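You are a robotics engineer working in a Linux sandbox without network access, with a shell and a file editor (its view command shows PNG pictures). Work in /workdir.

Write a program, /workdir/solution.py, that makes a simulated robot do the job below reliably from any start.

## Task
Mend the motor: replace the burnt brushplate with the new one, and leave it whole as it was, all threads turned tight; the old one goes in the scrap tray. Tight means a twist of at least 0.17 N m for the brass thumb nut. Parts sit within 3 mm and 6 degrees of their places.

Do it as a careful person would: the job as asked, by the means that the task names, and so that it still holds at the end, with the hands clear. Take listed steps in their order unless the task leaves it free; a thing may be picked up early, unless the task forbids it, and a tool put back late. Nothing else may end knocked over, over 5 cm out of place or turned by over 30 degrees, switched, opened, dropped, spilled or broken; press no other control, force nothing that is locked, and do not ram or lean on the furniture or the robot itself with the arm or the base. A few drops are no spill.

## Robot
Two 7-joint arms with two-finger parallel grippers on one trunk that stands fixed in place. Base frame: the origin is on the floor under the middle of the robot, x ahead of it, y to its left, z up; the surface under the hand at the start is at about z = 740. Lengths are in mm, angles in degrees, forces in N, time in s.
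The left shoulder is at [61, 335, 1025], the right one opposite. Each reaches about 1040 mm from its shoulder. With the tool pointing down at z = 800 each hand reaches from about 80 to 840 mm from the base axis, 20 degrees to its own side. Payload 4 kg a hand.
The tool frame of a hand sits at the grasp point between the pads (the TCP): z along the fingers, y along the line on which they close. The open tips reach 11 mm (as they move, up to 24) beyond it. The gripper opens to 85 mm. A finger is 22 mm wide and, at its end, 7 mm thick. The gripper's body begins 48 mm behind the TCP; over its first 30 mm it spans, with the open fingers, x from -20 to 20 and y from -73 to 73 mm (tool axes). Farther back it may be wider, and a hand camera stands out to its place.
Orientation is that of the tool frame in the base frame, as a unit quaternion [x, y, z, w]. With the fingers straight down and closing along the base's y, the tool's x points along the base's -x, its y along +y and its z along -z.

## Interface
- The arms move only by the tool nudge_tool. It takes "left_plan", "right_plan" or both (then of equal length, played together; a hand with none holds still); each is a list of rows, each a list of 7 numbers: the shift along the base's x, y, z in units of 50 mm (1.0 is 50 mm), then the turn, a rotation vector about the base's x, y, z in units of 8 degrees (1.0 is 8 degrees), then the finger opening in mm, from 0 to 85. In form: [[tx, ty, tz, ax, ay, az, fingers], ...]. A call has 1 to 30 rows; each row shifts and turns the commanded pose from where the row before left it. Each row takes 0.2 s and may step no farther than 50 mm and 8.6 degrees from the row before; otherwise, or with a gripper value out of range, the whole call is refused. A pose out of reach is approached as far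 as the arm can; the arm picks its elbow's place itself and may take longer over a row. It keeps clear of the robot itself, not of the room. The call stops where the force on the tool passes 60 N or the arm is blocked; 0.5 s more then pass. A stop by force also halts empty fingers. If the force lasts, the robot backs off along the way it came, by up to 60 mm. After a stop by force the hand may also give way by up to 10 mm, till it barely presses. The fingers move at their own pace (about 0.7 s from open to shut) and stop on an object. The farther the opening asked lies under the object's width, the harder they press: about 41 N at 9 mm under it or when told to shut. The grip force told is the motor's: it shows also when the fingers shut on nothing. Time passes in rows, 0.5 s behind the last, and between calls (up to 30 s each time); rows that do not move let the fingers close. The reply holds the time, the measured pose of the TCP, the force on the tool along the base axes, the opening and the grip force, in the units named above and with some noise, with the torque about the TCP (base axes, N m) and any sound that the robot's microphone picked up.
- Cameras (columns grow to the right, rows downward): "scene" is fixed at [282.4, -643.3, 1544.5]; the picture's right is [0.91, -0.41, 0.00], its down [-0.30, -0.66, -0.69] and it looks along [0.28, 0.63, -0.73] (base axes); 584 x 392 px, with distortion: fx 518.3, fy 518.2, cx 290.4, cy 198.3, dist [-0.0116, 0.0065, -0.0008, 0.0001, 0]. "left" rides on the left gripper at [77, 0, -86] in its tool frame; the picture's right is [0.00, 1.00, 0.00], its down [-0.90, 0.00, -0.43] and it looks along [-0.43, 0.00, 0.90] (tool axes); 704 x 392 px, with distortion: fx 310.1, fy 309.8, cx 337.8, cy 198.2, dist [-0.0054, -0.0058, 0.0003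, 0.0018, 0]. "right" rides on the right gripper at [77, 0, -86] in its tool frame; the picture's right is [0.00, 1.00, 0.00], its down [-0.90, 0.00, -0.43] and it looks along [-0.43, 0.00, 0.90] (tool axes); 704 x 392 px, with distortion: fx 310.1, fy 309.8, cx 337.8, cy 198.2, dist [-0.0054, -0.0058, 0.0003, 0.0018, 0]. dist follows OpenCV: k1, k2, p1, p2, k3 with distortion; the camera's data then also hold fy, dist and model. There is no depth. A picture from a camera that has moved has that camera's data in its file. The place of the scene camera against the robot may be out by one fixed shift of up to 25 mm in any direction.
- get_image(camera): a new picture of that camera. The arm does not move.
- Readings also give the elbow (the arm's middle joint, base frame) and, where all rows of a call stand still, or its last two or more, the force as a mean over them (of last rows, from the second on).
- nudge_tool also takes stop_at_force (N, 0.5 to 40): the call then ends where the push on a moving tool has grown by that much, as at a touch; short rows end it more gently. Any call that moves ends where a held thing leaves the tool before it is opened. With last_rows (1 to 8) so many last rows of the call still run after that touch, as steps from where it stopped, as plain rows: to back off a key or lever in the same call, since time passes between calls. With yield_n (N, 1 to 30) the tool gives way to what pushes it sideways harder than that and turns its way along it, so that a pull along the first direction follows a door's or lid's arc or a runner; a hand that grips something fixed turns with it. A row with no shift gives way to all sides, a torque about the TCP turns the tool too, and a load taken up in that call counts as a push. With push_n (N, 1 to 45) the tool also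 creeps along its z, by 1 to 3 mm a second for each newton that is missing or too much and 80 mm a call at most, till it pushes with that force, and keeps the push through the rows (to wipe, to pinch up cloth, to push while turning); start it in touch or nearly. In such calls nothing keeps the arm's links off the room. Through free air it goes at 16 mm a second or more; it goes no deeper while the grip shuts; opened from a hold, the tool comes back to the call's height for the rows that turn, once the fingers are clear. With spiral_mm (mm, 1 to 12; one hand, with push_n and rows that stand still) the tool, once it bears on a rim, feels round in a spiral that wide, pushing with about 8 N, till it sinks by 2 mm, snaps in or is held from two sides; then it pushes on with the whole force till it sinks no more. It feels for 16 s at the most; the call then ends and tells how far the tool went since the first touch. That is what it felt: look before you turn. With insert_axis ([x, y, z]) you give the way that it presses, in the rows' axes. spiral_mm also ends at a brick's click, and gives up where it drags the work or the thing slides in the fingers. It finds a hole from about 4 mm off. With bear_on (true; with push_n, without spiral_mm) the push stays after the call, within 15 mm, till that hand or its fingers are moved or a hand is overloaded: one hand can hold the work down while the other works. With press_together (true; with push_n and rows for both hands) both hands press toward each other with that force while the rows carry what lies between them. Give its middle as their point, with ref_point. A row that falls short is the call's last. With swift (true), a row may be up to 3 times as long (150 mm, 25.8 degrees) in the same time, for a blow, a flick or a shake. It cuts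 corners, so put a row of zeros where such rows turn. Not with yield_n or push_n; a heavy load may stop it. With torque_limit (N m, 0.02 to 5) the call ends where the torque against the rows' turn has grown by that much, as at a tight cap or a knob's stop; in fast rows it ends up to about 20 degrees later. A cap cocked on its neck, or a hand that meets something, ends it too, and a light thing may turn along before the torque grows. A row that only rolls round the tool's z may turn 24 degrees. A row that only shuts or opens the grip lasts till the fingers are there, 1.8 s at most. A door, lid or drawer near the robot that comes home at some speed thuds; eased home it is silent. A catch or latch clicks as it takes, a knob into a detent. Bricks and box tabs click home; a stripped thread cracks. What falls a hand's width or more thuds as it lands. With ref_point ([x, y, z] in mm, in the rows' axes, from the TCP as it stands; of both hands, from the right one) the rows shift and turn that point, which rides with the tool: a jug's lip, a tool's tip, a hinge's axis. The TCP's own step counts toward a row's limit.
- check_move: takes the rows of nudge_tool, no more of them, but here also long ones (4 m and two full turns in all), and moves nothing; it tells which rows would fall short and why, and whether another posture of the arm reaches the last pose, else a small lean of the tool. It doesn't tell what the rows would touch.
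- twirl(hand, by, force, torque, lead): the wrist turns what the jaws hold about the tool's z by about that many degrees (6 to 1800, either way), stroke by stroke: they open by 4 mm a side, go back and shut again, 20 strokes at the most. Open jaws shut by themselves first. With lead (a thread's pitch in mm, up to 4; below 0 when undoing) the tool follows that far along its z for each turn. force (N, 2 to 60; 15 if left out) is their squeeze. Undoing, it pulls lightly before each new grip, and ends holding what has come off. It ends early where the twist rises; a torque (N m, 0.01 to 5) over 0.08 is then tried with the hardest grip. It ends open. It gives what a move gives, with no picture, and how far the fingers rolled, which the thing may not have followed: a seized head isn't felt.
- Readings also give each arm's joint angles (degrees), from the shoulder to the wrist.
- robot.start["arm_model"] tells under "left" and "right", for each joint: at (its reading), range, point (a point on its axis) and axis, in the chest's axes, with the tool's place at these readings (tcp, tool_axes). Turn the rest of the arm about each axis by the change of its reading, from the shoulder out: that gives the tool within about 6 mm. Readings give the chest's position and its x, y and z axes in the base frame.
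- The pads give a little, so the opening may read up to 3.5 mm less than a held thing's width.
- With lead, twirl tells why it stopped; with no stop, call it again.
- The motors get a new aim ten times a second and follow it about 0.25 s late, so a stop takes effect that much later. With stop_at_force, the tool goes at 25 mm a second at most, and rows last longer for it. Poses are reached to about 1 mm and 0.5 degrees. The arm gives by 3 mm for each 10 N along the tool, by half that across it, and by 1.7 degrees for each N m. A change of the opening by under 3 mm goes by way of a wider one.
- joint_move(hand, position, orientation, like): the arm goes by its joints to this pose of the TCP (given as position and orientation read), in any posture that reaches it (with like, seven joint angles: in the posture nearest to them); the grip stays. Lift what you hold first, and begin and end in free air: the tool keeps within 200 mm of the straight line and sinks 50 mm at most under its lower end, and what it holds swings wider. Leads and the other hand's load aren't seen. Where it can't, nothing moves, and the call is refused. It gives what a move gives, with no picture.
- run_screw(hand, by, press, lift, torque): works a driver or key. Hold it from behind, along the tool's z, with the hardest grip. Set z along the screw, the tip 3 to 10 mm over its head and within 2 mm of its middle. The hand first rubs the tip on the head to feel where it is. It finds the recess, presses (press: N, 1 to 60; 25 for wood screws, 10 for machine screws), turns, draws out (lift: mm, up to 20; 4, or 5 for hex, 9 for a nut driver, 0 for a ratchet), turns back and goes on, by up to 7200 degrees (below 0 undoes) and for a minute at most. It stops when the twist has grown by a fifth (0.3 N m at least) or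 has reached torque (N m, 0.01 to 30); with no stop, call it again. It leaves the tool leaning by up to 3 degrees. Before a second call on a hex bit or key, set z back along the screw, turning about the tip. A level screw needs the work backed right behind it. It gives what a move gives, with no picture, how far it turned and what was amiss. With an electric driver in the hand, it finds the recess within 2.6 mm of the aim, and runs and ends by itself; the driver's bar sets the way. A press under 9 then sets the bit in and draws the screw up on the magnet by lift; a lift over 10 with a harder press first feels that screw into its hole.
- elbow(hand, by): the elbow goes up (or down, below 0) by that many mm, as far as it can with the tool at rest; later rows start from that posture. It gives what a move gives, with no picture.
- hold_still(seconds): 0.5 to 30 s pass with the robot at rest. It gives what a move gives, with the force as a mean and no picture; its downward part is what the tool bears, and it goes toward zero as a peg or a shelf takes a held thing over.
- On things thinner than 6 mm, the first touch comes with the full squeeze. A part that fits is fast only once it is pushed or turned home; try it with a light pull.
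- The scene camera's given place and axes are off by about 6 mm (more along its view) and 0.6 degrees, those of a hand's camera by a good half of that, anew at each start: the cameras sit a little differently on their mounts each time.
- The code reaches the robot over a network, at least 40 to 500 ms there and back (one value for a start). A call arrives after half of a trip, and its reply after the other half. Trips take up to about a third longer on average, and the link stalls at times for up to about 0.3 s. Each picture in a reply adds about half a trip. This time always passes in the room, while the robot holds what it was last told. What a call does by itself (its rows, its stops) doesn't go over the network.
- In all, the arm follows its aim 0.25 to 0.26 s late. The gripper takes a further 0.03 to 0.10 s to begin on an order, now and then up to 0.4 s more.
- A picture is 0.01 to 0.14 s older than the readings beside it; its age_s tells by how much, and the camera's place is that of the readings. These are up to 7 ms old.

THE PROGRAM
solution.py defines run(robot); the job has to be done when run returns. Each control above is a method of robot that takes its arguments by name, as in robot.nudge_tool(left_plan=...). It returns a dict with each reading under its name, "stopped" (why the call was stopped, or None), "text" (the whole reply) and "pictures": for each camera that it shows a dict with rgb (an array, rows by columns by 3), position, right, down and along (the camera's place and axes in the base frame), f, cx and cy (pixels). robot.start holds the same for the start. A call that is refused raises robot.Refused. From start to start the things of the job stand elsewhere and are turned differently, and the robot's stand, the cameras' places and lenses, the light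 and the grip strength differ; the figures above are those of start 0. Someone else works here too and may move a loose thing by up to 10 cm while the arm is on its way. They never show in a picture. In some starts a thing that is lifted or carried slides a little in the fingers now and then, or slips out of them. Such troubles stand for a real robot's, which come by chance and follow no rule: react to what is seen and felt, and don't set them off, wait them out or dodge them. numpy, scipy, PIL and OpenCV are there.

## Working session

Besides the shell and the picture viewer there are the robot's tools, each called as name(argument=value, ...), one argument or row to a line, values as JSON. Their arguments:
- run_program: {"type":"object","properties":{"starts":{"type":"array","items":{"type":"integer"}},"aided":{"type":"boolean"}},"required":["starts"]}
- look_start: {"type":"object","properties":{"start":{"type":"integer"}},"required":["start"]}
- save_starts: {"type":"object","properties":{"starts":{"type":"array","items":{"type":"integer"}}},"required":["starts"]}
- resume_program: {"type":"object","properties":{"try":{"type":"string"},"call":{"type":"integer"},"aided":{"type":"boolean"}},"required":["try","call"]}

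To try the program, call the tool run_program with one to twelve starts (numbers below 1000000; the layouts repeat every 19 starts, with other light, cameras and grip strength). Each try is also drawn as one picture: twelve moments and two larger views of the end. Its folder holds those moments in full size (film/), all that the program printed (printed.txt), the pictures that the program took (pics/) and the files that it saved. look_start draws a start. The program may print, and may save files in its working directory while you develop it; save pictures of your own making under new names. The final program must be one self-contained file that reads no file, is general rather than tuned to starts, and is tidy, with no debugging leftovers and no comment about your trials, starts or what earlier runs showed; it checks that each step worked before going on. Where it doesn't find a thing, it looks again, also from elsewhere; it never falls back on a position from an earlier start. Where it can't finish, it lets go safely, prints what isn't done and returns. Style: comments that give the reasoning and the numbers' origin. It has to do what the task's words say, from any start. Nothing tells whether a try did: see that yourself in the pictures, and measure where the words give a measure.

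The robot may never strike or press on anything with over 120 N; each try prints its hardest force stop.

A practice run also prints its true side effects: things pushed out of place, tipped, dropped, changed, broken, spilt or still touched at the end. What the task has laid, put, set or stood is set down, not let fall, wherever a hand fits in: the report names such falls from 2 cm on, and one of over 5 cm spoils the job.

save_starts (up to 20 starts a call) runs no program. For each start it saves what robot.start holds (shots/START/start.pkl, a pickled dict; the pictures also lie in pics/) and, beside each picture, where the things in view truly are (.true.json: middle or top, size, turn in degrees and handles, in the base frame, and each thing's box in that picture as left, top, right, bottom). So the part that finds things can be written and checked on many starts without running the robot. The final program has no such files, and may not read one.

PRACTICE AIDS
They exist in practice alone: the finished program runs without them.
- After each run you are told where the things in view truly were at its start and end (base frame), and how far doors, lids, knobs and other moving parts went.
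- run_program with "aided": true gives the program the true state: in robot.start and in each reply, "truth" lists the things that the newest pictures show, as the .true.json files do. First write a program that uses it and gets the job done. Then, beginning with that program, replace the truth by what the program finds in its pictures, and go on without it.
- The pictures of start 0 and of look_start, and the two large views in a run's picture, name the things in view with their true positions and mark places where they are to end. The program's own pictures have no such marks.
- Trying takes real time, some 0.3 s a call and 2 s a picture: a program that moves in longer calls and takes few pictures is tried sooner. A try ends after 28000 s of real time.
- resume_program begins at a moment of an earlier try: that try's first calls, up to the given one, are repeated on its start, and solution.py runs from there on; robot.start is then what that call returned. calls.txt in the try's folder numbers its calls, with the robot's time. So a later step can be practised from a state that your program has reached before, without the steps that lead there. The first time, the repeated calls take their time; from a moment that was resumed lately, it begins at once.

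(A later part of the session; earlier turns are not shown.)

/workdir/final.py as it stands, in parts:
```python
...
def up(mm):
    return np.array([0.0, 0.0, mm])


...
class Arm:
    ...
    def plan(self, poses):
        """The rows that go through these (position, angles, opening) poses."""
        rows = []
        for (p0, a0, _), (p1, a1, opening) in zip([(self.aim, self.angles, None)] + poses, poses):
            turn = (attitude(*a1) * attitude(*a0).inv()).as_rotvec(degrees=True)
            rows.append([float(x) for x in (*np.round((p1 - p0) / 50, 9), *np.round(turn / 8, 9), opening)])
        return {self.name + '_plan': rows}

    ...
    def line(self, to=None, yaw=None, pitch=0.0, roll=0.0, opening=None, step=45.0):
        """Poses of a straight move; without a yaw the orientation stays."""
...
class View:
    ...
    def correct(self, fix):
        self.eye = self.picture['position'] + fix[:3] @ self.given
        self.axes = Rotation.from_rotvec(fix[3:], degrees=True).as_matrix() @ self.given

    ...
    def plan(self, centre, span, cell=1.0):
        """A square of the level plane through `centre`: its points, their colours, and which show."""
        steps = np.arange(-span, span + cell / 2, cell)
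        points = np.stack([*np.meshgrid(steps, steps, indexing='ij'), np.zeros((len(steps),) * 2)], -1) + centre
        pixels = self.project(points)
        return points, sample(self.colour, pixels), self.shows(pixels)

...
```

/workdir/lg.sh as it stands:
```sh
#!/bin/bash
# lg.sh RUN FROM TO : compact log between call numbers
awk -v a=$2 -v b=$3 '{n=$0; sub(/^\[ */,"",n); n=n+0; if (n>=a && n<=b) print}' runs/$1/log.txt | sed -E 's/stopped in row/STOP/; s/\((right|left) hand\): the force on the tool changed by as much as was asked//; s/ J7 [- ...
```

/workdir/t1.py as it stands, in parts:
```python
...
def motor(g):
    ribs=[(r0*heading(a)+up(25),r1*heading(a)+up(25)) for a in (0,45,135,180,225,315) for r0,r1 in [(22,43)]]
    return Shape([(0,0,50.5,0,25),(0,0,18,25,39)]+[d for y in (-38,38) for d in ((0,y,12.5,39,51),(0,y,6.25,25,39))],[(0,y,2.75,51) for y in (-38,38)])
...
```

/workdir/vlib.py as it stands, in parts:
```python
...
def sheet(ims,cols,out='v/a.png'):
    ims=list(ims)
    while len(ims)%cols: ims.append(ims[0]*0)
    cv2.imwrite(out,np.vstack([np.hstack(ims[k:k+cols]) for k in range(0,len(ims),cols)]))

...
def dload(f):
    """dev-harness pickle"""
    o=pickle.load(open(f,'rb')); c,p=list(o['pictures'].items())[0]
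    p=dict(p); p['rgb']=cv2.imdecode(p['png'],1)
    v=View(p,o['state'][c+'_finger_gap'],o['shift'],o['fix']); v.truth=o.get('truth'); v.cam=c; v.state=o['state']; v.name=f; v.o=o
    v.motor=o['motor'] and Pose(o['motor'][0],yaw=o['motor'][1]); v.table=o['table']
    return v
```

run_program(
  starts=[0,2,4,8,9,10,11,15],
  aided=true,
)

```text
start 0: the program ran to its end; ended at 649 s after 313 calls; force stops 0; side effects: none; picture: runs/019_start0/film.png
truly, at the start (base frame, mm): new brushplate middle [519.0, 130.0, 747.0], turned -38.0 degrees; motor end cover middle [635.0, -50.0, 831.0], turned -90.0 degrees; brass thumb nut middle [635.0, -12.0, 850.0], turned -90.0 degrees; brass thumb nut middle [635.0, -88.0, 850.0], turned -90.0 degrees; scrap tray top [656.0, -320.0, 744.0], turned -116.0 degrees
truly, at the end (base frame, mm): new brushplate middle [519.0, 130.0, 747.0], turned -38.0 degrees; motor end cover middle [635.0, -50.0, 831.0], turned -90.0 degrees; brass thumb nut middle [635.0, -12.0, 850.0], turned -90.0 degrees; brass thumb nut middle [495.0, -20.0, 753.0], turned 105.0 degrees; scrap tray top [656.0, -320.0, 744.0], turned -116.0 degrees; white loom lead middle [624.0, -526.0, 744.0]; scrap tray middle [656.0, -320.0, 752.0], turned -116.0 degrees; red loom lead middle [670.0, -561.0, 744.0]
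remove: the right nut has slipped out of the fingers
fallen 70 heading -98 at [-106.4 -105.3    6.6] right
recovered in 82 right nut: err [-0.4 -0.  -0.2] yaw 0.0 tilt 0.0 | true [495.0, -20.0, 753.0] -15.0 0
fallen 90 heading -62 at [-194.  -110.3   12.2] right
take: right arm stopped in row 6 (right hand): the held thing left the tool
recovered in 148 right nut: err [ 0.1 -0.2 -0.2] yaw 0.0 tilt 0.0 | true [495.0, -20.0, 753.0] 105.0 0

start 2: the program crashed; ended at 493 s after 242 calls; force stops 0; side effects: mend cap is still touched; picture: runs/019_start2/film.png
truly, at the start (base frame, mm): new brushplate middle [591.0, 251.0, 747.0], turned 69.0 degrees; motor end cover middle [635.0, 50.0, 831.0], turned -90.0 degrees; brass thumb nut middle [635.0, 88.0, 850.0], turned -90.0 degrees; brass thumb nut middle [635.0, 12.0, 850.0], turned -90.0 degrees; scrap tray top [624.0, -188.0, 744.0], turned -89.0 degrees; scrap tray middle [624.0, -188.0, 752.0], turned -89.0 degrees; white loom lead middle [623.0, -426.0, 744.0]; white loom plug middle [769.0, -360.0, 748.0], turned -90.0 degrees
truly, at the end (base frame, mm): new brushplate middle [591.0, 251.0, 747.0], turned 69.0 degrees; motor end cover middle [635.0, 50.0, 831.0], turned -90.0 degrees; brass thumb nut middle [635.0, 88.0, 850.0], turned -90.0 degrees; brass thumb nut middle [571.0, 12.0, 753.0], turned 45.0 degrees; scrap tray top [624.0, -188.0, 744.0], turned -89.0 degrees; scrap tray middle [624.0, -188.0, 752.0], turned -89.0 degrees; motor leaflet middle [931.0, 36.0, 873.0], turned -96.0 degrees; white loom lead middle [623.0, -426.0, 744.0]; red loom lead middle [670.0, -462.0, 744.0]; white loom plug middle [769.0, -360.0, 748.0], turned -90.0 degrees; blue loom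 lead middle [664.0, -504.0, 744.0]
fallen 90 heading 107 at [-189.1   72.9   12.2] left
recovered in 80 right nut: err [-0.6  0.2 -0.2] yaw 0.0 tilt 0.0 | true [526.0, 139.0, 753.0] -69.0 0
fallen 70 heading 132 at [-169.8 -172.8    6.6] left
take: left arm stopped in row 1 (left hand): the held thing left the tool
take: the fingers met something on the way down to the right nut
take: the fingers met something on the way down to the right nut
take: the fingers met something on the way down to the right nut
Traceback (most recent call last):
  File "solution.py", line 1609, in run
    tries('take', lambda: job.take(arm, nut)); job.park(arm, nut)
    ~~~~~^^^^^^^^^^^^^^^^^^^^^^^^^^^^^^^^^^^^
  File "solution.py", line 1583, in tries
    if not (job.attempt(name, f) or any(job.attempt(name, job.free_hand, job.find_missing, f) for _ in range(3))): raise Trouble('gave up')
                                                                                                                   ^^^^^^^^^^^^^^^^^^^^^^^^
<run_path>.Trouble: gave up

start 4: the program crashed; ended at 220 s after 99 calls; force stops 0; side effects: mend nut1 is still touched; mend cap is still touched; mend nut1 does not stay where it was left; picture: runs/019_start4/film.png
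truly, at the start (base frame, mm): new brushplate middle [607.0, 261.0, 747.0], turned 163.0 degrees; motor end cover middle [635.0, 100.0, 831.0], turned -90.0 degrees; brass thumb nut middle [635.0, 138.0, 850.0], turned -90.0 degrees; brass thumb nut middle [635.0, 62.0, 850.0], turned -90.0 degrees; scrap tray top [719.0, -152.0, 744.0], turned -111.0 degrees; scrap tray middle [719.0, -152.0, 752.0], turned -111.0 degrees; white loom lead middle [624.0, -376.0, 744.0]
truly, at the end (base frame, mm): new brushplate middle [607.0, 261.0, 747.0], turned 163.0 degrees; motor end cover middle [635.0, 100.0, 831.0], turned -90.0 degrees; brass thumb nut middle [523.0, 1.0, 790.0], turned -93.0 degrees; scrap tray top [719.0, -152.0, 744.0], turned -111.0 degrees; scrap tray middle [719.0, -152.0, 752.0], turned -111.0 degrees; white loom lead middle [624.0, -376.0, 744.0]; white loom plug middle [769.0, -310.0, 748.0], turned -90.0 degrees; blue loom lead middle [665.0, -454.0, 744.0]; red loom lead middle [670.0, -411.0, 744.0]
Traceback (most recent call last):
  File "solution.py", line 1600, in run
    pick(30, 0); put(-55)
                 ~~~^^^^^
  File "solution.py", line 1589, in put
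    job.travel(arm, tcp, yaw); arm.go(tcp + up(70), yaw, pitch); arm.go(tcp + up(14)); arm.feel(tcp - up(16), 2.5, step=1.0)
                                                                 ~~~~~~^^^^^^^^^^^^^^
  File "solution.py", line 214, in go
    raise Trouble(f'{self.name} arm does not reach {np.round(goal)}')
<run_path>.Trouble: left arm does not reach [530.  23. 783.]

start 8: the program ran to its end; ended at 472 s after 258 calls; force stops 0; side effects: none; picture: runs/019_start8/film.png
truly, at the start (base frame, mm): new brushplate middle [537.0, 55.0, 747.0], turned 58.0 degrees; motor end cover middle [685.0, -50.0, 831.0], turned -90.0 degrees; brass thumb nut middle [685.0, -12.0, 850.0], turned -90.0 degrees; brass thumb nut middle [685.0, -88.0, 850.0], turned -90.0 degrees; scrap tray top [664.0, -315.0, 744.0], turned -106.0 degrees; scrap tray middle [664.0, -315.0, 752.0], turned -106.0 degrees
truly, at the end (base frame, mm): new brushplate middle [537.0, 55.0, 747.0], turned 58.0 degrees; motor end cover middle [685.0, -50.0, 831.0], turned -90.0 degrees; brass thumb nut middle [685.0, -12.0, 850.0], turned -90.0 degrees; brass thumb nut middle [545.0, -79.0, 753.0], turned 21.0 degrees; scrap tray top [664.0, -315.0, 744.0], turned -106.0 degrees; scrap tray middle [664.0, -315.0, 752.0], turned -106.0 degrees; white loom lead middle [674.0, -526.0, 744.0]
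fallen 180 heading 0 at [-109.6  -90.    26. ] right
recovered in 96 right nut: err [-0.2  0.6 -0.1] yaw 0.0 tilt 0.0 | true [545.0, -80.0, 753.0] -70.0 0
fallen 90 heading 133 at [-193.  -117.9   12.2] right
recovered in 62 right nut: err [-0.3 -0.5 -0.1] yaw 0.0 tilt 0.0 | true [545.0, -79.0, 753.0] 21.0 0

start 9: the program ran to its end; ended at 496 s after 258 calls; force stops 0; side effects: none; picture: runs/019_start9/film.png
truly, at the start (base frame, mm): new brushplate middle [692.0, 136.0, 747.0], turned 91.0 degrees; motor end cover middle [635.0, 0.0, 831.0], turned -90.0 degrees; brass thumb nut middle [635.0, 38.0, 850.0], turned -90.0 degrees; brass thumb nut middle [635.0, -38.0, 850.0], turned -90.0 degrees; scrap tray top [638.0, -198.0, 744.0], turned -104.0 degrees; scrap tray middle [638.0, -198.0, 752.0], turned -104.0 degrees
truly, at the end (base frame, mm): new brushplate middle [692.0, 136.0, 747.0], turned 91.0 degrees; motor end cover middle [635.0, 0.0, 831.0], turned -90.0 degrees; brass thumb nut middle [635.0, 38.0, 850.0], turned -90.0 degrees; brass thumb nut middle [495.0, 29.0, 753.0], turned -160.0 degrees; scrap tray top [638.0, -198.0, 744.0], turned -104.0 degrees; white loom lead middle [624.0, -476.0, 744.0]; red loom lead middle [670.0, -511.0, 744.0]; blue loom lead middle [665.0, -554.0, 744.0]; scrap tray middle [638.0, -198.0, 752.0], turned -104.0 degrees
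fallen 70 heading 66 at [-227.2   54.     6.6] left
recovered in 68 right nut: err [-0.1 -0.1 -0.1] yaw 0.0 tilt 0.0 | true [525.0, 91.0, 753.0] -73.0 0
fallen 70 heading -106 at [-114.3   73.3    6.6] left
recovered in 94 right nut: err [-0.2 -0.2 -0.1] yaw 0.0 tilt 0.0 | true [495.0, 29.0, 753.0] -160.0 0

start 10: the program crashed; ended at 221 s after 95 calls; force stops 1, the hardest at 94 N; side effects: mend nut1 is still touched; picture: runs/019_start10/film.png
truly, at the start (base frame, mm): new brushplate middle [616.0, 258.0, 747.0], turned 59.0 degrees; motor end cover middle [535.0, 100.0, 831.0], turned -90.0 degrees; brass thumb nut middle [535.0, 138.0, 850.0], turned -90.0 degrees; brass thumb nut middle [535.0, 62.0, 850.0], turned -90.0 degrees; scrap tray top [589.0, -69.0, 744.0], turned -86.0 degrees
truly, at the end (base frame, mm): new brushplate middle [616.0, 258.0, 747.0], turned 59.0 degrees; motor end cover middle [535.0, 100.0, 831.0], turned -90.0 degrees; brass thumb nut middle [535.0, 138.0, 850.0], turned -90.0 degrees; brass thumb nut middle [430.0, 8.0, 808.0], turned -99.0 degrees; scrap tray top [589.0, -69.0, 744.0], turned -86.0 degrees; scrap tray middle [589.0, -69.0, 752.0], turned -86.0 degrees; white loom lead middle [523.0, -376.0, 744.0]; red loom lead middle [570.0, -412.0, 744.0]; blue loom lead middle [564.0, -454.0, 744.0]; blue loom plug middle [604.0, -532.0, 748.0], turned 180.0 degrees; motor leaflet middle [844.0, 95.0, 873.0], turned -98.0 degrees; white loom plug middle [669.0, -310.0, 748.0], turned -90.0 degrees; red loom plug middle [668.0, -467.0, 748.0], turned 180.0 degrees
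Traceback (most recent call last):
  File "solution.py", line 1600, in run
    pick(30, 0); put(-55)
                 ~~~^^^^^
  File "solution.py", line 1589, in put
    job.travel(arm, tcp, yaw); arm.go(tcp + up(70), yaw, pitch); arm.go(tcp + up(14)); arm.feel(tcp - up(16), 2.5, step=1.0)
                                                                 ~~~~~~^^^^^^^^^^^^^^
  File "solution.py", line 206, in go
    raise Trouble(f'{self.name} arm {stopped}')
<run_path>.Trouble: left arm stopped in row 3 (left hand): the force on the tool passed its limit at 94 N (the readings are from after the stop)

start 11: the program crashed; ended at 222 s after 87 calls; force stops 0; side effects: mend cap is still touched; picture: runs/019_start11/film.png
truly, at the start (base frame, mm): new brushplate middle [509.0, 250.0, 747.0], turned 97.0 degrees; motor end cover middle [535.0, 0.0, 831.0], turned -90.0 degrees; brass thumb nut middle [535.0, 38.0, 850.0], turned -90.0 degrees; brass thumb nut middle [535.0, -38.0, 850.0], turned -90.0 degrees; scrap tray top [617.0, -192.0, 744.0], turned -83.0 degrees; scrap tray middle [617.0, -192.0, 752.0], turned -83.0 degrees
truly, at the end (base frame, mm): new brushplate middle [509.0, 250.0, 747.0], turned 97.0 degrees; motor end cover middle [535.0, 0.0, 831.0], turned -90.0 degrees; brass thumb nut middle [535.0, 38.0, 850.0], turned -90.0 degrees; brass thumb nut middle [435.0, 91.0, 752.0], turned 166.0 degrees; scrap tray top [617.0, -192.0, 744.0], turned -83.0 degrees; scrap tray middle [617.0, -192.0, 752.0], turned -83.0 degrees; white loom lead middle [524.0, -476.0, 744.0]; red loom lead middle [570.0, -511.0, 744.0]; blue loom lead middle [565.0, -554.0, 744.0]; white loom plug middle [669.0, -410.0, 748.0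], turned -90.0 degrees; motor leaflet middle [831.0, -62.0, 873.0], turned -92.0 degrees; blue loom plug middle [604.0, -632.0, 748.0], turned -180.0 degrees; red loom plug middle [668.0, -567.0, 748.0], turned -180.0 degrees
Traceback (most recent call last):
  File "solution.py", line 1600, in run
    pick(30, 0); put(-55)
    ~~~~^^^^^^^
  File "solution.py", line 1594, in pick
    tcp = job.round_head(head, yaw, pitch); job.travel(arm, tcp, yaw); arm.go(tcp + up(70), yaw, pitch, opening=38.0); job.close_on(arm, nut, tcp, (yaw, pitch, 0)); job.lift(arm, nut)
                                                                                                                       ~~~~~~~~~~~~^^^^^^^^^^^^^^^^^^^^^^^^^^^^^^^^
  File "solution.py", line 1051, in close_on
    raise Trouble(f'the fingers met something on the way down to the {part.name}')
<run_path>.Trouble: the fingers met something on the way down to the right nut

start 15: the program crashed; ended at 300 s after 163 calls; force stops 0; side effects: mend cap is still touched; picture: runs/019_start15/film.png
truly, at the start (base frame, mm): new brushplate middle [425.0, 198.0, 747.0], turned 116.0 degrees; motor end cover middle [535.0, 50.0, 831.0], turned -90.0 degrees; brass thumb nut middle [535.0, 88.0, 850.0], turned -90.0 degrees; brass thumb nut middle [535.0, 12.0, 850.0], turned -90.0 degrees; scrap tray top [683.0, -179.0, 744.0], turned -84.0 degrees; motor leaflet middle [745.0, 138.0, 873.0], turned -94.0 degrees
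truly, at the end (base frame, mm): new brushplate middle [425.0, 198.0, 747.0], turned 116.0 degrees; motor end cover middle [535.0, 50.0, 832.0], turned -89.0 degrees; brass thumb nut middle [535.0, 88.0, 850.0], turned -90.0 degrees; brass thumb nut middle [379.0, 80.0, 751.0], turned 27.0 degrees; scrap tray top [683.0, -179.0, 744.0], turned -84.0 degrees; motor leaflet middle [745.0, 138.0, 873.0], turned -94.0 degrees; scrap tray middle [683.0, -179.0, 752.0], turned -84.0 degrees
fallen 70 heading -34 at [-183.2  -74.4    6.6] right
recovered in 64 right nut: err [-0.5 -0.2 -0.2] yaw 0.0 tilt 0.0 | true [395.0, 21.0, 753.0] 9.0 0
Traceback (most recent call last):
  File "solution.py", line 1598, in run
    job.take(arm, nut); put(-50)
                        ~~~^^^^^
  File "solution.py", line 1590, in put
    job.release(arm, nut, arm.carried(nut)); job.rise(arm); nut.lost = True; job.find_missing(); job.sight(arm, nut)
    ~~~~~~~~~~~^^^^^^^^^^^^^^^^^^^^^^^^^^^^
  File "solution.py", line 1534, in wrapped
    r = f(self, *a, **k)
  File "solution.py", line 1134, in release
    arm.go(arm.aim - arm.orientation.apply(up(part.clearance)), step=8)
    ~~~~~~^^^^^^^^^^^^^^^^^^^^^^^^^^^^^^^^^^^^^^^^^^^^^^^^^^^^^^^^^^^^^
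  File "solution.py", line 206, in go
    raise Trouble(f'{self.name} arm {stopped}')
<run_path>.Trouble: right arm stopped in row 3 (right hand): the arm was blocked (hand on something outside)
```

```bash
cd /workdir && ./lg.sh 019_start2 178 242 | grep -v "^\[[ 0-9.]*\] *>" | cut -c1-200 | head -90; ls runs/019_start10/film | tail -4
```

```text
[178 390.5] nudge l 2 [497.8 28.6 765.9] d [ 0. -0. -0.2] [69.4 -0. 0.2] F [-0.6, -0.3, -0.2] gap 24.0 31.8
[179 391.4] nudge l 1 f20.0 [497.8 28.6 766.8] d [ 0. -0. -1.1] [69.4 -0. 0.2] F [-0.4, 0.5, -0.7] gap 24.0 31.9
[180 393.4] nudge l 6 [498.7 27.5 911.2] d [ 0.9 -1.1 1.4] [69.4 -0. 0.2] F [0.5, -0.7, -0.4] gap 24.0 31.5
[181 396.0] nudge l 9 [442.1 -95.9 909.7] d [ 0.5 -0.3 -0.1] [131.3 -0. 0.1] F [0.1, 0.6, -0.4] gap 24.0 32.1
[182 397.7] nudge l 4 [440.8 -95.5 842.7] d [-0.8 0.1 -0.5] [131.6 -22. -0. ] F [-0.7, 0.0, -0.9] gap 24.0 31.3
[183 399.1] nudge l 3 [441.6 -96.2 787.8] d [ 0. -0.6 0.6] [131.6 -22. -0. ] F [-1.0, 0.6, -0.3] gap 24.0 31.8
[184 404.4] nudge l 30 f2.5 [441.3 -95.9 766.4] d [-0.3 -0.3 8.2] [131.6 -22. -0. ] F [-0.9, -0.4, 0.3] gap 24.0 31.6 STOP 23 
[185 405.6] nudge l 1 [441.3 -96. 766.4] d [-0.1 -0.2 -0. ] [131.6 -22. -0. ] F [0.3, 0.6, 1.3] gap 38.1 0.1
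[186 406.6] nudge l 1 [441.3 -96. 766.4] d [-0.1 -0.2 -0. ] [131.6 -22. -0. ] F [-1.1, -0.8, -0.3] gap 38.1 0.1
[187 408.2] nudge l 4 [437.9 -90.7 783. ] d [ 1. -0. -0.4] [131.6 -22. -0. ] F [1.0, -0.1, -0.4] gap 38.1 0.0
[188 410.2] nudge l 6 [437.9 -90.1 908.7] d [ 1. 0.6 -1.1] [131.6 -22. -0. ] F [-0.3, -0.6, 0.7] gap 38.1 0.2
[189 415.1] nudge l 20 [ 433.5 -113. 975.1] d [1.2 0.9 0.3] [-0.5 0.2 -0.1] F [-0.6, 0.0, -0.3] gap 84.6 0.1
[190 415.1] picture lookouts
[190 415.1] < hunt right nut: err [ 0.1 0.1 -0.3] yaw 0.0 tilt 70.5 | true [457.0, -114.0, 751.0] 47.0 70
[191 417.9] nudge l 3 [ 466.3 -122. 909.3] d [ 0.9 1. -0.5] [12.6 -0.2 0. ] F [-0.5, 0.2, -0.2] gap 84.6 0.1
[192 419.5] nudge l 4 [ 466.9 -122. 822.7] d [1.5 1. 0.3] [12.6 -0.1 -0.1] F [-1.1, 0.2, -0.8] gap 84.6 0.1
[193 419.5] picture sight
[193 419.5] < confirm right nut: err [-0.2 0.3 -0.3] yaw 0.0 tilt 70.5 | true [457.0, -114.0, 751.0] 47.0 70
[193 419.5] ==== recover
[194 419.5] picture sight
[194 419.5] < confirm right nut: err [-0.2 0.3 -0.3] yaw 0.0 tilt 70.5 | true [457.0, -114.0, 751.0] 47.0 70
[195 423.4] nudge l 4 [ 466.9 -122. 909.8] d [1.4 0.9 0. ] [12.5 -0.1 -0.1] F [-0.3, -0.1, -0.3] gap 84.6 0.2
[196 427.4] nudge l 16 [ 453.6 -107.6 910.1] d [1.5 0.9 0.3] [131.8 0.1 0.2] F [-0.3, -0.1, 0.1] gap 84.6 0.1
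[197 427.4] < can_lean ((array([ 452.1, -108.5, 767.1]), np.float64(131.97774213031548), 0), True)
[198 428.9] nudge l 2 [ 453.9 -107.5 909.9] d [1.8 1. 0.1] [131.7 0.2 0.2] F [0.8, -0.5, -0.4] gap 84.6 0.0
[199 430.4] nudge l 4 [ 451.7 -106.3 836.7] d [-0.4 2.2 -0.4] [131.8 0.1 0. ] F [0.8, 0.1, 0.0] gap 37.5 0.0
[200 432.0] nudge l 4 [ 452.3 -109. 785.2] d [ 0.2 -0.5 -0.2] [131.8 0.1 0. ] F [-0.3, -0.1, -0.5] gap 37.5 0.0
[201 433.2] nudge l 2 [ 452.5 -108.9 785.6] d [ 0.4 -0.4 0.3] [131.8 -0. 0.1] F [0.5, -0.8, 0.4] gap 37.5 0.1
[202 435.0] nudge l 5 f6.0 [ 453.7 -107.9 768. ] d [1.6 0.6 0.9] [131.7 -0. 0.1] F [0.5, 0.0, 0.0] gap 37.5 0.0
[203 436.4] nudge l 1 [ 453.6 -108. 768. ] d [0.6 0.2 0.4] [131.8 -0. 0.1] F [-0.2, 0.0, 0.8] gap 23.8 31.9
[204 437.5] nudge l 2 [ 453.6 -108. 768. ] d [0.6 0.2 0.4] [131.8 -0. 0.1] F [-0.2, -0.4, 0.6] gap 23.8 31.4
[205 438.7] nudge l 2 f20.0 [ 452.6 -108.1 774.8] d [-0.4 0.1 -0.2] [131.8 -0. 0.1] F [0.1, -0.8, -0.7] gap 23.8 32.4
[206 440.7] nudge l 6 [ 453. -109. 908.9] d [ 0.2 -0.9 -0.9] [131.7 0.1 0. ] F [0.0, 0.2, -0.9] gap 23.8 31.8
[207 443.4] nudge l 9 [524.4 -39.6 909. ] d [-0.1 1.1 -0.8] [65.9 -0.2 0.1] F [0.2, -0.6, -0.2] gap 0.1 25.6 heard: thud
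[208 443.4] < can_lean ((array([524.5, -40.7, 775.1]), np.float64(66.09719173307803), 0.0), True)
[209 444.6] nudge l 4 [524.1 -40. 909.6] d [-0.4 0.7 64.5] [66. -0.3 -0.1] F [-0.4, -0.7, -0.9] gap 0.1 25.9 STOP 1 (left hand): the held thing left the tool
[209 444.6] TROUBLE left arm STOP 1 (left hand): the held thing left the tool
[210 446.0] nudge l 3 [524.2 -40.1 909. ] d [ 0.1 -0.1 -0.6] [66. -0.2 -0. ] F [-0.8, 0.0, -0.7] gap 0.1 25.6
[211 447.4] nudge l 1 [524.2 -40.1 909. ] d [ 0.1 -0.1 -0.6] [66. -0.2 -0. ] F [1.2, 0.2, 0.8] gap 29.9 0.1
[212 450.0] nudge l 9 [490.6 -56.9 974.1] d [-1. 0.3 -0.7] [ 0. -0. -0.1] F [0.5, -0.9, 0.1] gap 85.2 0.1
[213 450.0] picture lookouts
[213 450.0] < hunt right nut: err [-0.5 -0.5 -0.2] yaw 0.0 tilt 180.0 | true [571.0, 12.0, 753.0] 45.0 180
[214 453.0] nudge l 4 [569.6 11.2 909.9] d [-0.9 -0.3 0.1] [ 0.1 -0.1 -0.1] F [0.2, 0.4, -0.5] gap 85.2 0.1
[215 454.6] nudge l 4 [570.5 11.4 841.6] d [ 0. -0.1 -0.2] [ 0.1 -0. 0. ] F [0.5, -0.1, 0.2] gap 85.2 0.0
[216 454.6] picture sight
[216 454.6] < confirm right nut: err [-0.5 -0.2 -0.2] yaw 0.0 tilt 180.0 | true [571.0, 12.0, 753.0] 45.0 180
[216 454.6] < can_lean ((array([562.2, 11.8, 767.9]), np.float64(0.00736478803722207), 20), False)
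[216 454.6] < can_lean ((array([563.4, 7.7, 767.9]), np.float64(30.007364788037222), 20), False)
[216 454.6] < can_lean ((array([566.4, 4.7, 767.9]), np.float64(60.00736478803722), 20), False)
[216 454.6] < can_lean ((array([570.5, 20.1, 767.9]), np.float64(270.00736478803725), 20), False)
[216 454.6] < can_lean ((array([570.5, 3.6, 767.9]), np.float64(90.00736478803722), 20), False)
[216 454.6] < can_lean ((array([574.6, 19. , 767.9]), np.float64(240.00736478803725), 20), False)
[216 454.6] < can_lean ((array([574.6, 4.7, 767.9]), np.float64(120.00736478803724), 20), False)
[216 454.6] < can_lean ((array([577.6, 15.9, 767.9]), np.float64(210.00736478803725), 20), False)
[216 454.6] < can_lean ((array([577.6, 7.7, 767.9]), np.float64(150.00736478803725), 20), False)
[216 454.6] < can_lean ((array([578.7, 11.8, 767.9]), np.float64(180.00736478803725), 20), False)
[216 454.6] < can_lean ((array([570.5, 11.8, 765.6]), np.float64(0.00736478803722207), 0), False)
[216 454.6] < can_lean ((array([570.5, 11.8, 765.6]), np.float64(30.007364788037222), 0), False)
[216 454.6] < can_lean ((array([570.5, 11.8, 765.6]), np.float64(60.00736478803722), 0), False)
[216 454.6] < can_lean ((array([570.5, 11.8, 765.6]), np.float64(270.00736478803725), 0), False)
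[216 454.6] < can_lean ((array([570.5, 11.8, 765.6]), np.float64(90.00736478803722), 0), False)
[216 454.6] < can_lean ((array([570.5, 11.8, 765.6]), np.float64(240.00736478803725), 0), False)
[216 454.6] < can_lean ((array([570.5, 11.8, 765.6]), np.float64(120.00736478803724), 0), False)
[216 454.6] < can_lean ((array([570.5, 11.8, 765.6]), np.float64(210.00736478803725), 0), False)
[216 454.6] < can_lean ((array([570.5, 11.8, 765.6]), np.float64(150.00736478803725), 0), False)
[216 454.6] < can_lean ((array([570.5, 11.8, 765.6]), np.float64(180.00736478803725), 0), False)
[217 457.3] nudge l 4 [572. 13.1 910. ] d [1.5 1.6 0.2] [ 0.1 -0. -0.1] F [0.3, 0.1, 0.3] gap 85.2 0.0
[218 458.4] nudge l 2 [571.1 12.1 909.5] d [ 0.6 0.3 -0.3] [ 0.1 -0.1 0. ] F [0.6, 0.1, 0.2] gap 85.2 0.0
[219 460.0] nudge l 4 [571.2 12.3 836.3] d [0.7 0.5 0.7] [ 0.1 -0. -0.1] F [-0.5, -0.1, -0.2] gap 38.0 0.1
[220 461.6] nudge l 4 [569.5 11.9 784.5] d [-1. 0.1 0.6] [0.1 0.3 0.1] F [-4.6, -0.6, 1.4] gap 38.0 0.1
[221 462.8] nudge l 2 [569.4 12. 784.4] d [-1. 0.2 0.4] [0.1 0.3 0.1] F [-3.6, -2.5, 2.4] gap 38.0 0.1
[222 464.1] nudge l 5 f6.0 [569.4 12.5 780.2] d [-1.1 0.7 14.6] [0.1 0.3 0.1] F [-2.5, 0.9, 0.2] gap 38.0 0.1 STOP 3 
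[222 464.1] TROUBLE the fingers met something on the way down to the right nut
[223 465.5] nudge l 3 [569.4 12.5 780.2] d [-1. 0.7 -0. ] [0.1 0.3 0.1] F [-2.7, 0.5, -0.6] gap 38.0 0.2
[224 467.4] nudge l 6 [570.8 11.3 910.3] d [ 0.4 -0.5 0.5] [-0. 0.3 0.1] F [-0.6, -0.3, -0.2] gap 38.0 0.0
[225 469.0] nudge l 4 [571.2 11.4 843.7] d [ 0.7 -0.4 1.9] [0.1 0.2 0.2] F [-0.2, 0.2, -0.4] gap 85.2 0.1
[226 469.0] picture sight
[226 469.0] < confirm right nut: err [-0.6 -0.4 -0.2] yaw 0.0 tilt 180.0 | true [571.0, 12.0, 753.0] 45.0 180
[226 469.0] < can_lean ((array([562.1, 11.6, 767.9]), np.float64(-0.028336399502222775), 20), False)
[226 469.0] < can_lean ((array([563.3, 7.5, 767.9]), np.float64(29.971663600497777), 20), False)
[226 469.0] < can_lean ((array([566.3, 4.4, 767.9]), np.float64(59.971663600497784), 20), False)
[226 469.0] < can_lean ((array([570.4, 19.8, 767.9]), np.float64(269.9716636004978), 20), False)
[226 469.0] < can_lean ((array([570.4, 3.3, 767.9]), np.float64(89.97166360049778), 20), False)
[226 469.0] < can_lean ((array([574.5, 18.7, 767.9]), np.float64(239.97166360049778), 20), False)
[226 469.0] < can_lean ((array([574.5, 4.4, 767.9]), np.float64(119.97166360049778), 20), False)
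[226 469.0] < can_lean ((array([577.5, 15.7, 767.9]), np.float64(209.97166360049778), 20), False)
[226 469.0] < can_lean ((array([577.5, 7.5, 767.9]), np.float64(149.97166360049778), 20), False)
[226 469.0] < can_lean ((array([578.6, 11.6, 767.9]), np.float64(179.97166360049778), 20), False)
[226 469.0] < can_lean ((array([570.4, 11.6, 765.6]), np.float64(-0.028336399502222775), 0), False)
[226 469.0] < can_lean ((array([570.4, 11.6, 765.6]), np.float64(29.971663600497777), 0), False)
08_151s.png
09_177s.png
10_198s.png
11_221s.png
```

View /workdir/runs/019_start10/film.png

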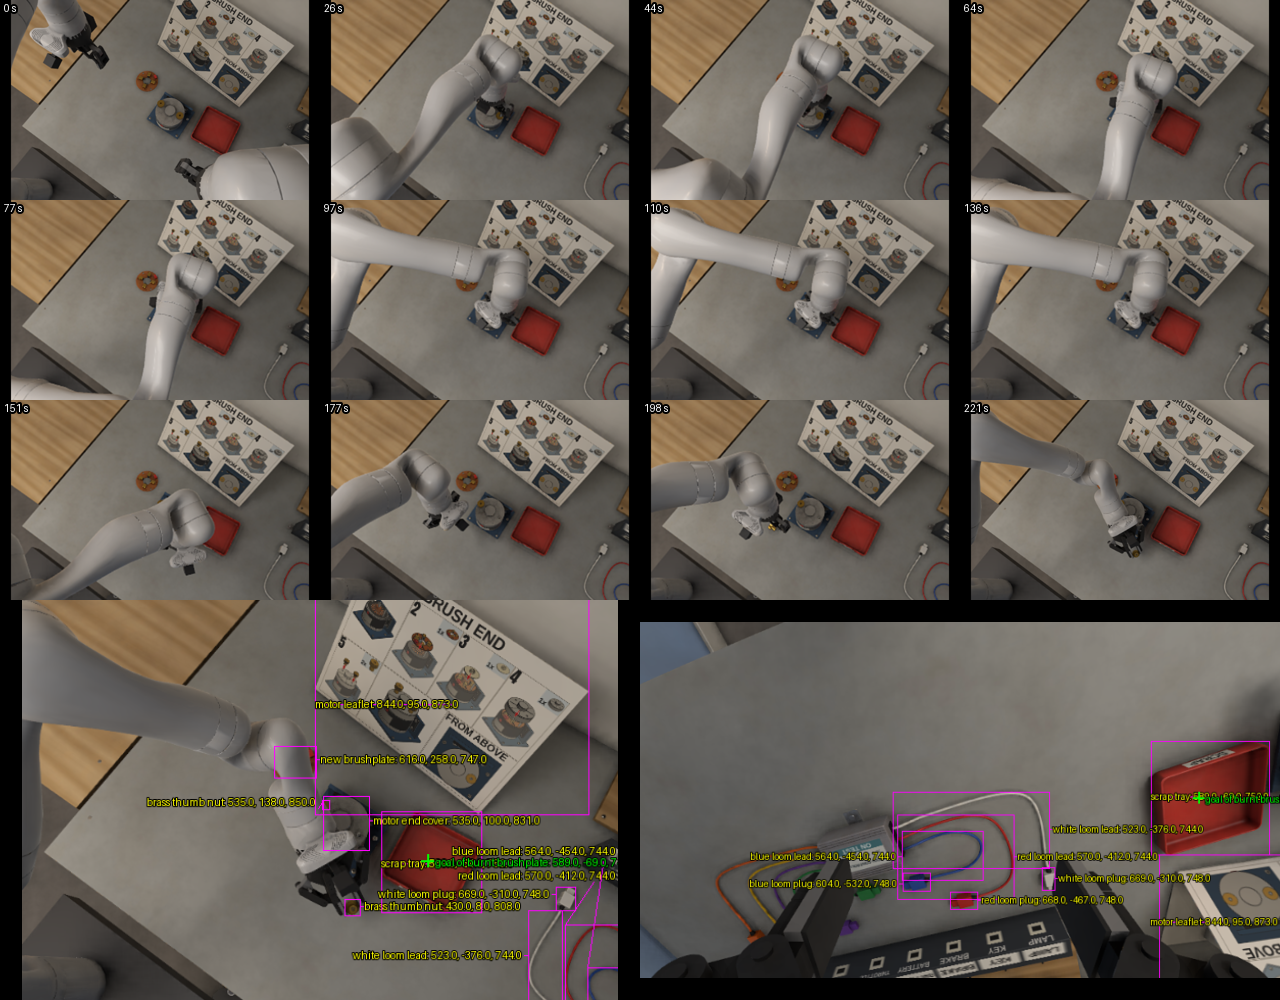

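View /workdir/runs/019_start2/film.png

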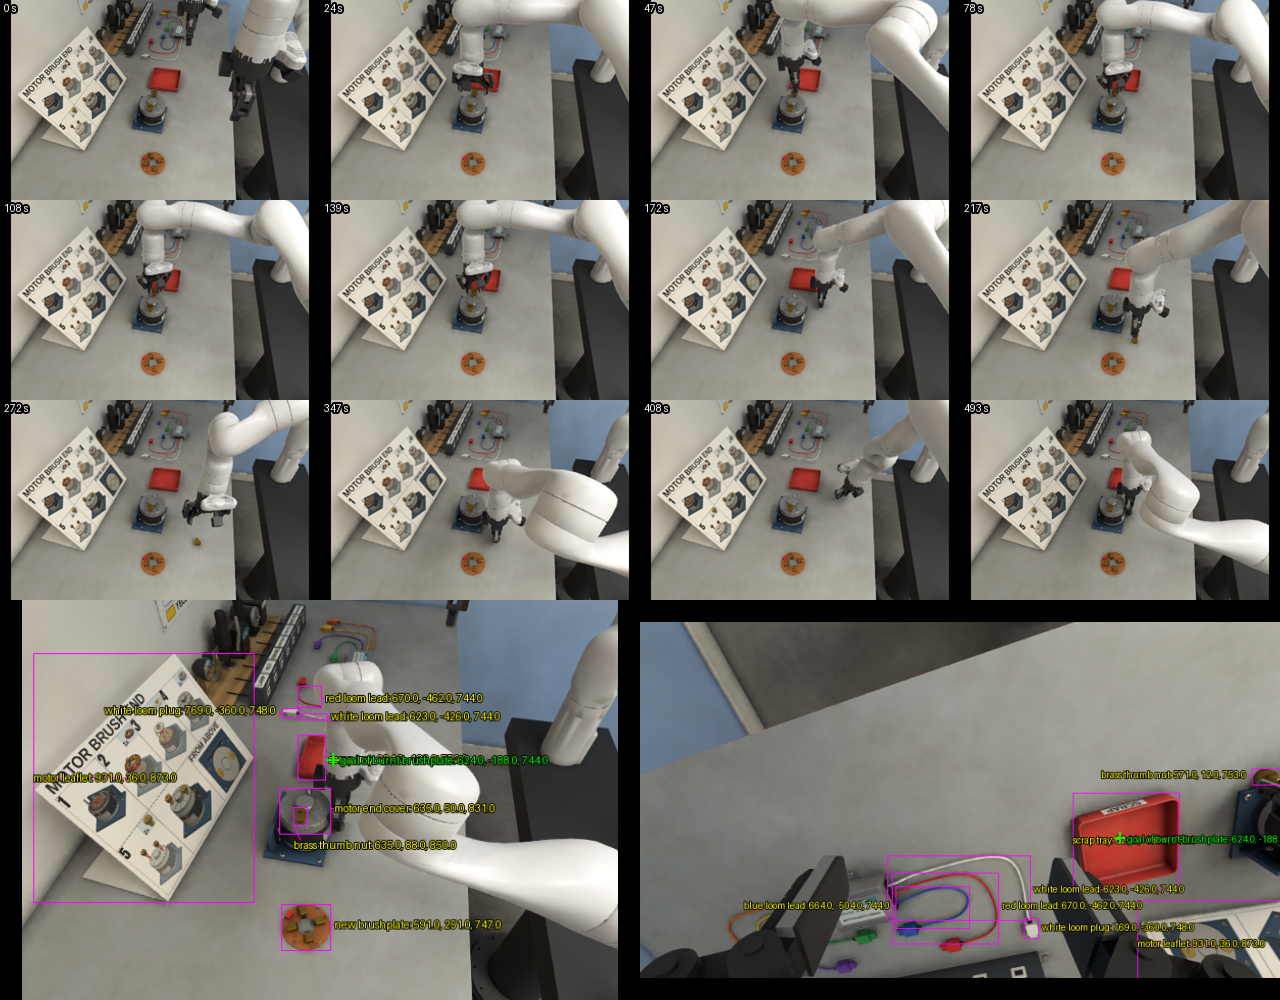

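```bash
cd /workdir && cat > t28.py <<'E'
from vlib import *
import glob
ims=[]
fs=sorted(glob.glob('runs/019_start2/p*lookouts*'))[-1:]+sorted(glob.glob('runs/019_start2/p*measure_motor*'))[:1]+sorted(glob.glob('runs/019_start2/p*measure_motor*'))[3:4]
last=dload(sorted(glob.glob('runs/019_start2/p*lookouts*'))[-1])
for f in fs:
    v=dload(f); v.correct(last.o['fix'])
    for z in (6,):
        pts,col,sh=v.plan(last.motor.origin+up(z),110,0.5)
        im=np.clip(col*170,0,255).astype(np.uint8)[::-1,::-1,::-1].copy()
        for k in range(-100,101,20):
            p=int(220-2*k); cv2.line(im,(p,0),(p,8),(0,255,255)); cv2.line(im,(0,p),(8,p),(0,255,255)); cv2.putText(im,str(k),(10,p+4),0,.35,(0,255,255)); cv2.putText(im,str(k),(p-10,20),0,.35,(0,255,255))
        ims.append(im)
sheet(ims,3)
E
python3 t28.py; python3 - <<'E'
import cv2,glob
a=[cv2.imread(f) for f in [sorted(glob.glob('/workdir/runs/019_start2/film/*'))[k] for k in (0,8,11)]]
print(a[0].shape)
E
```

```text
(400, 640, 3)
```

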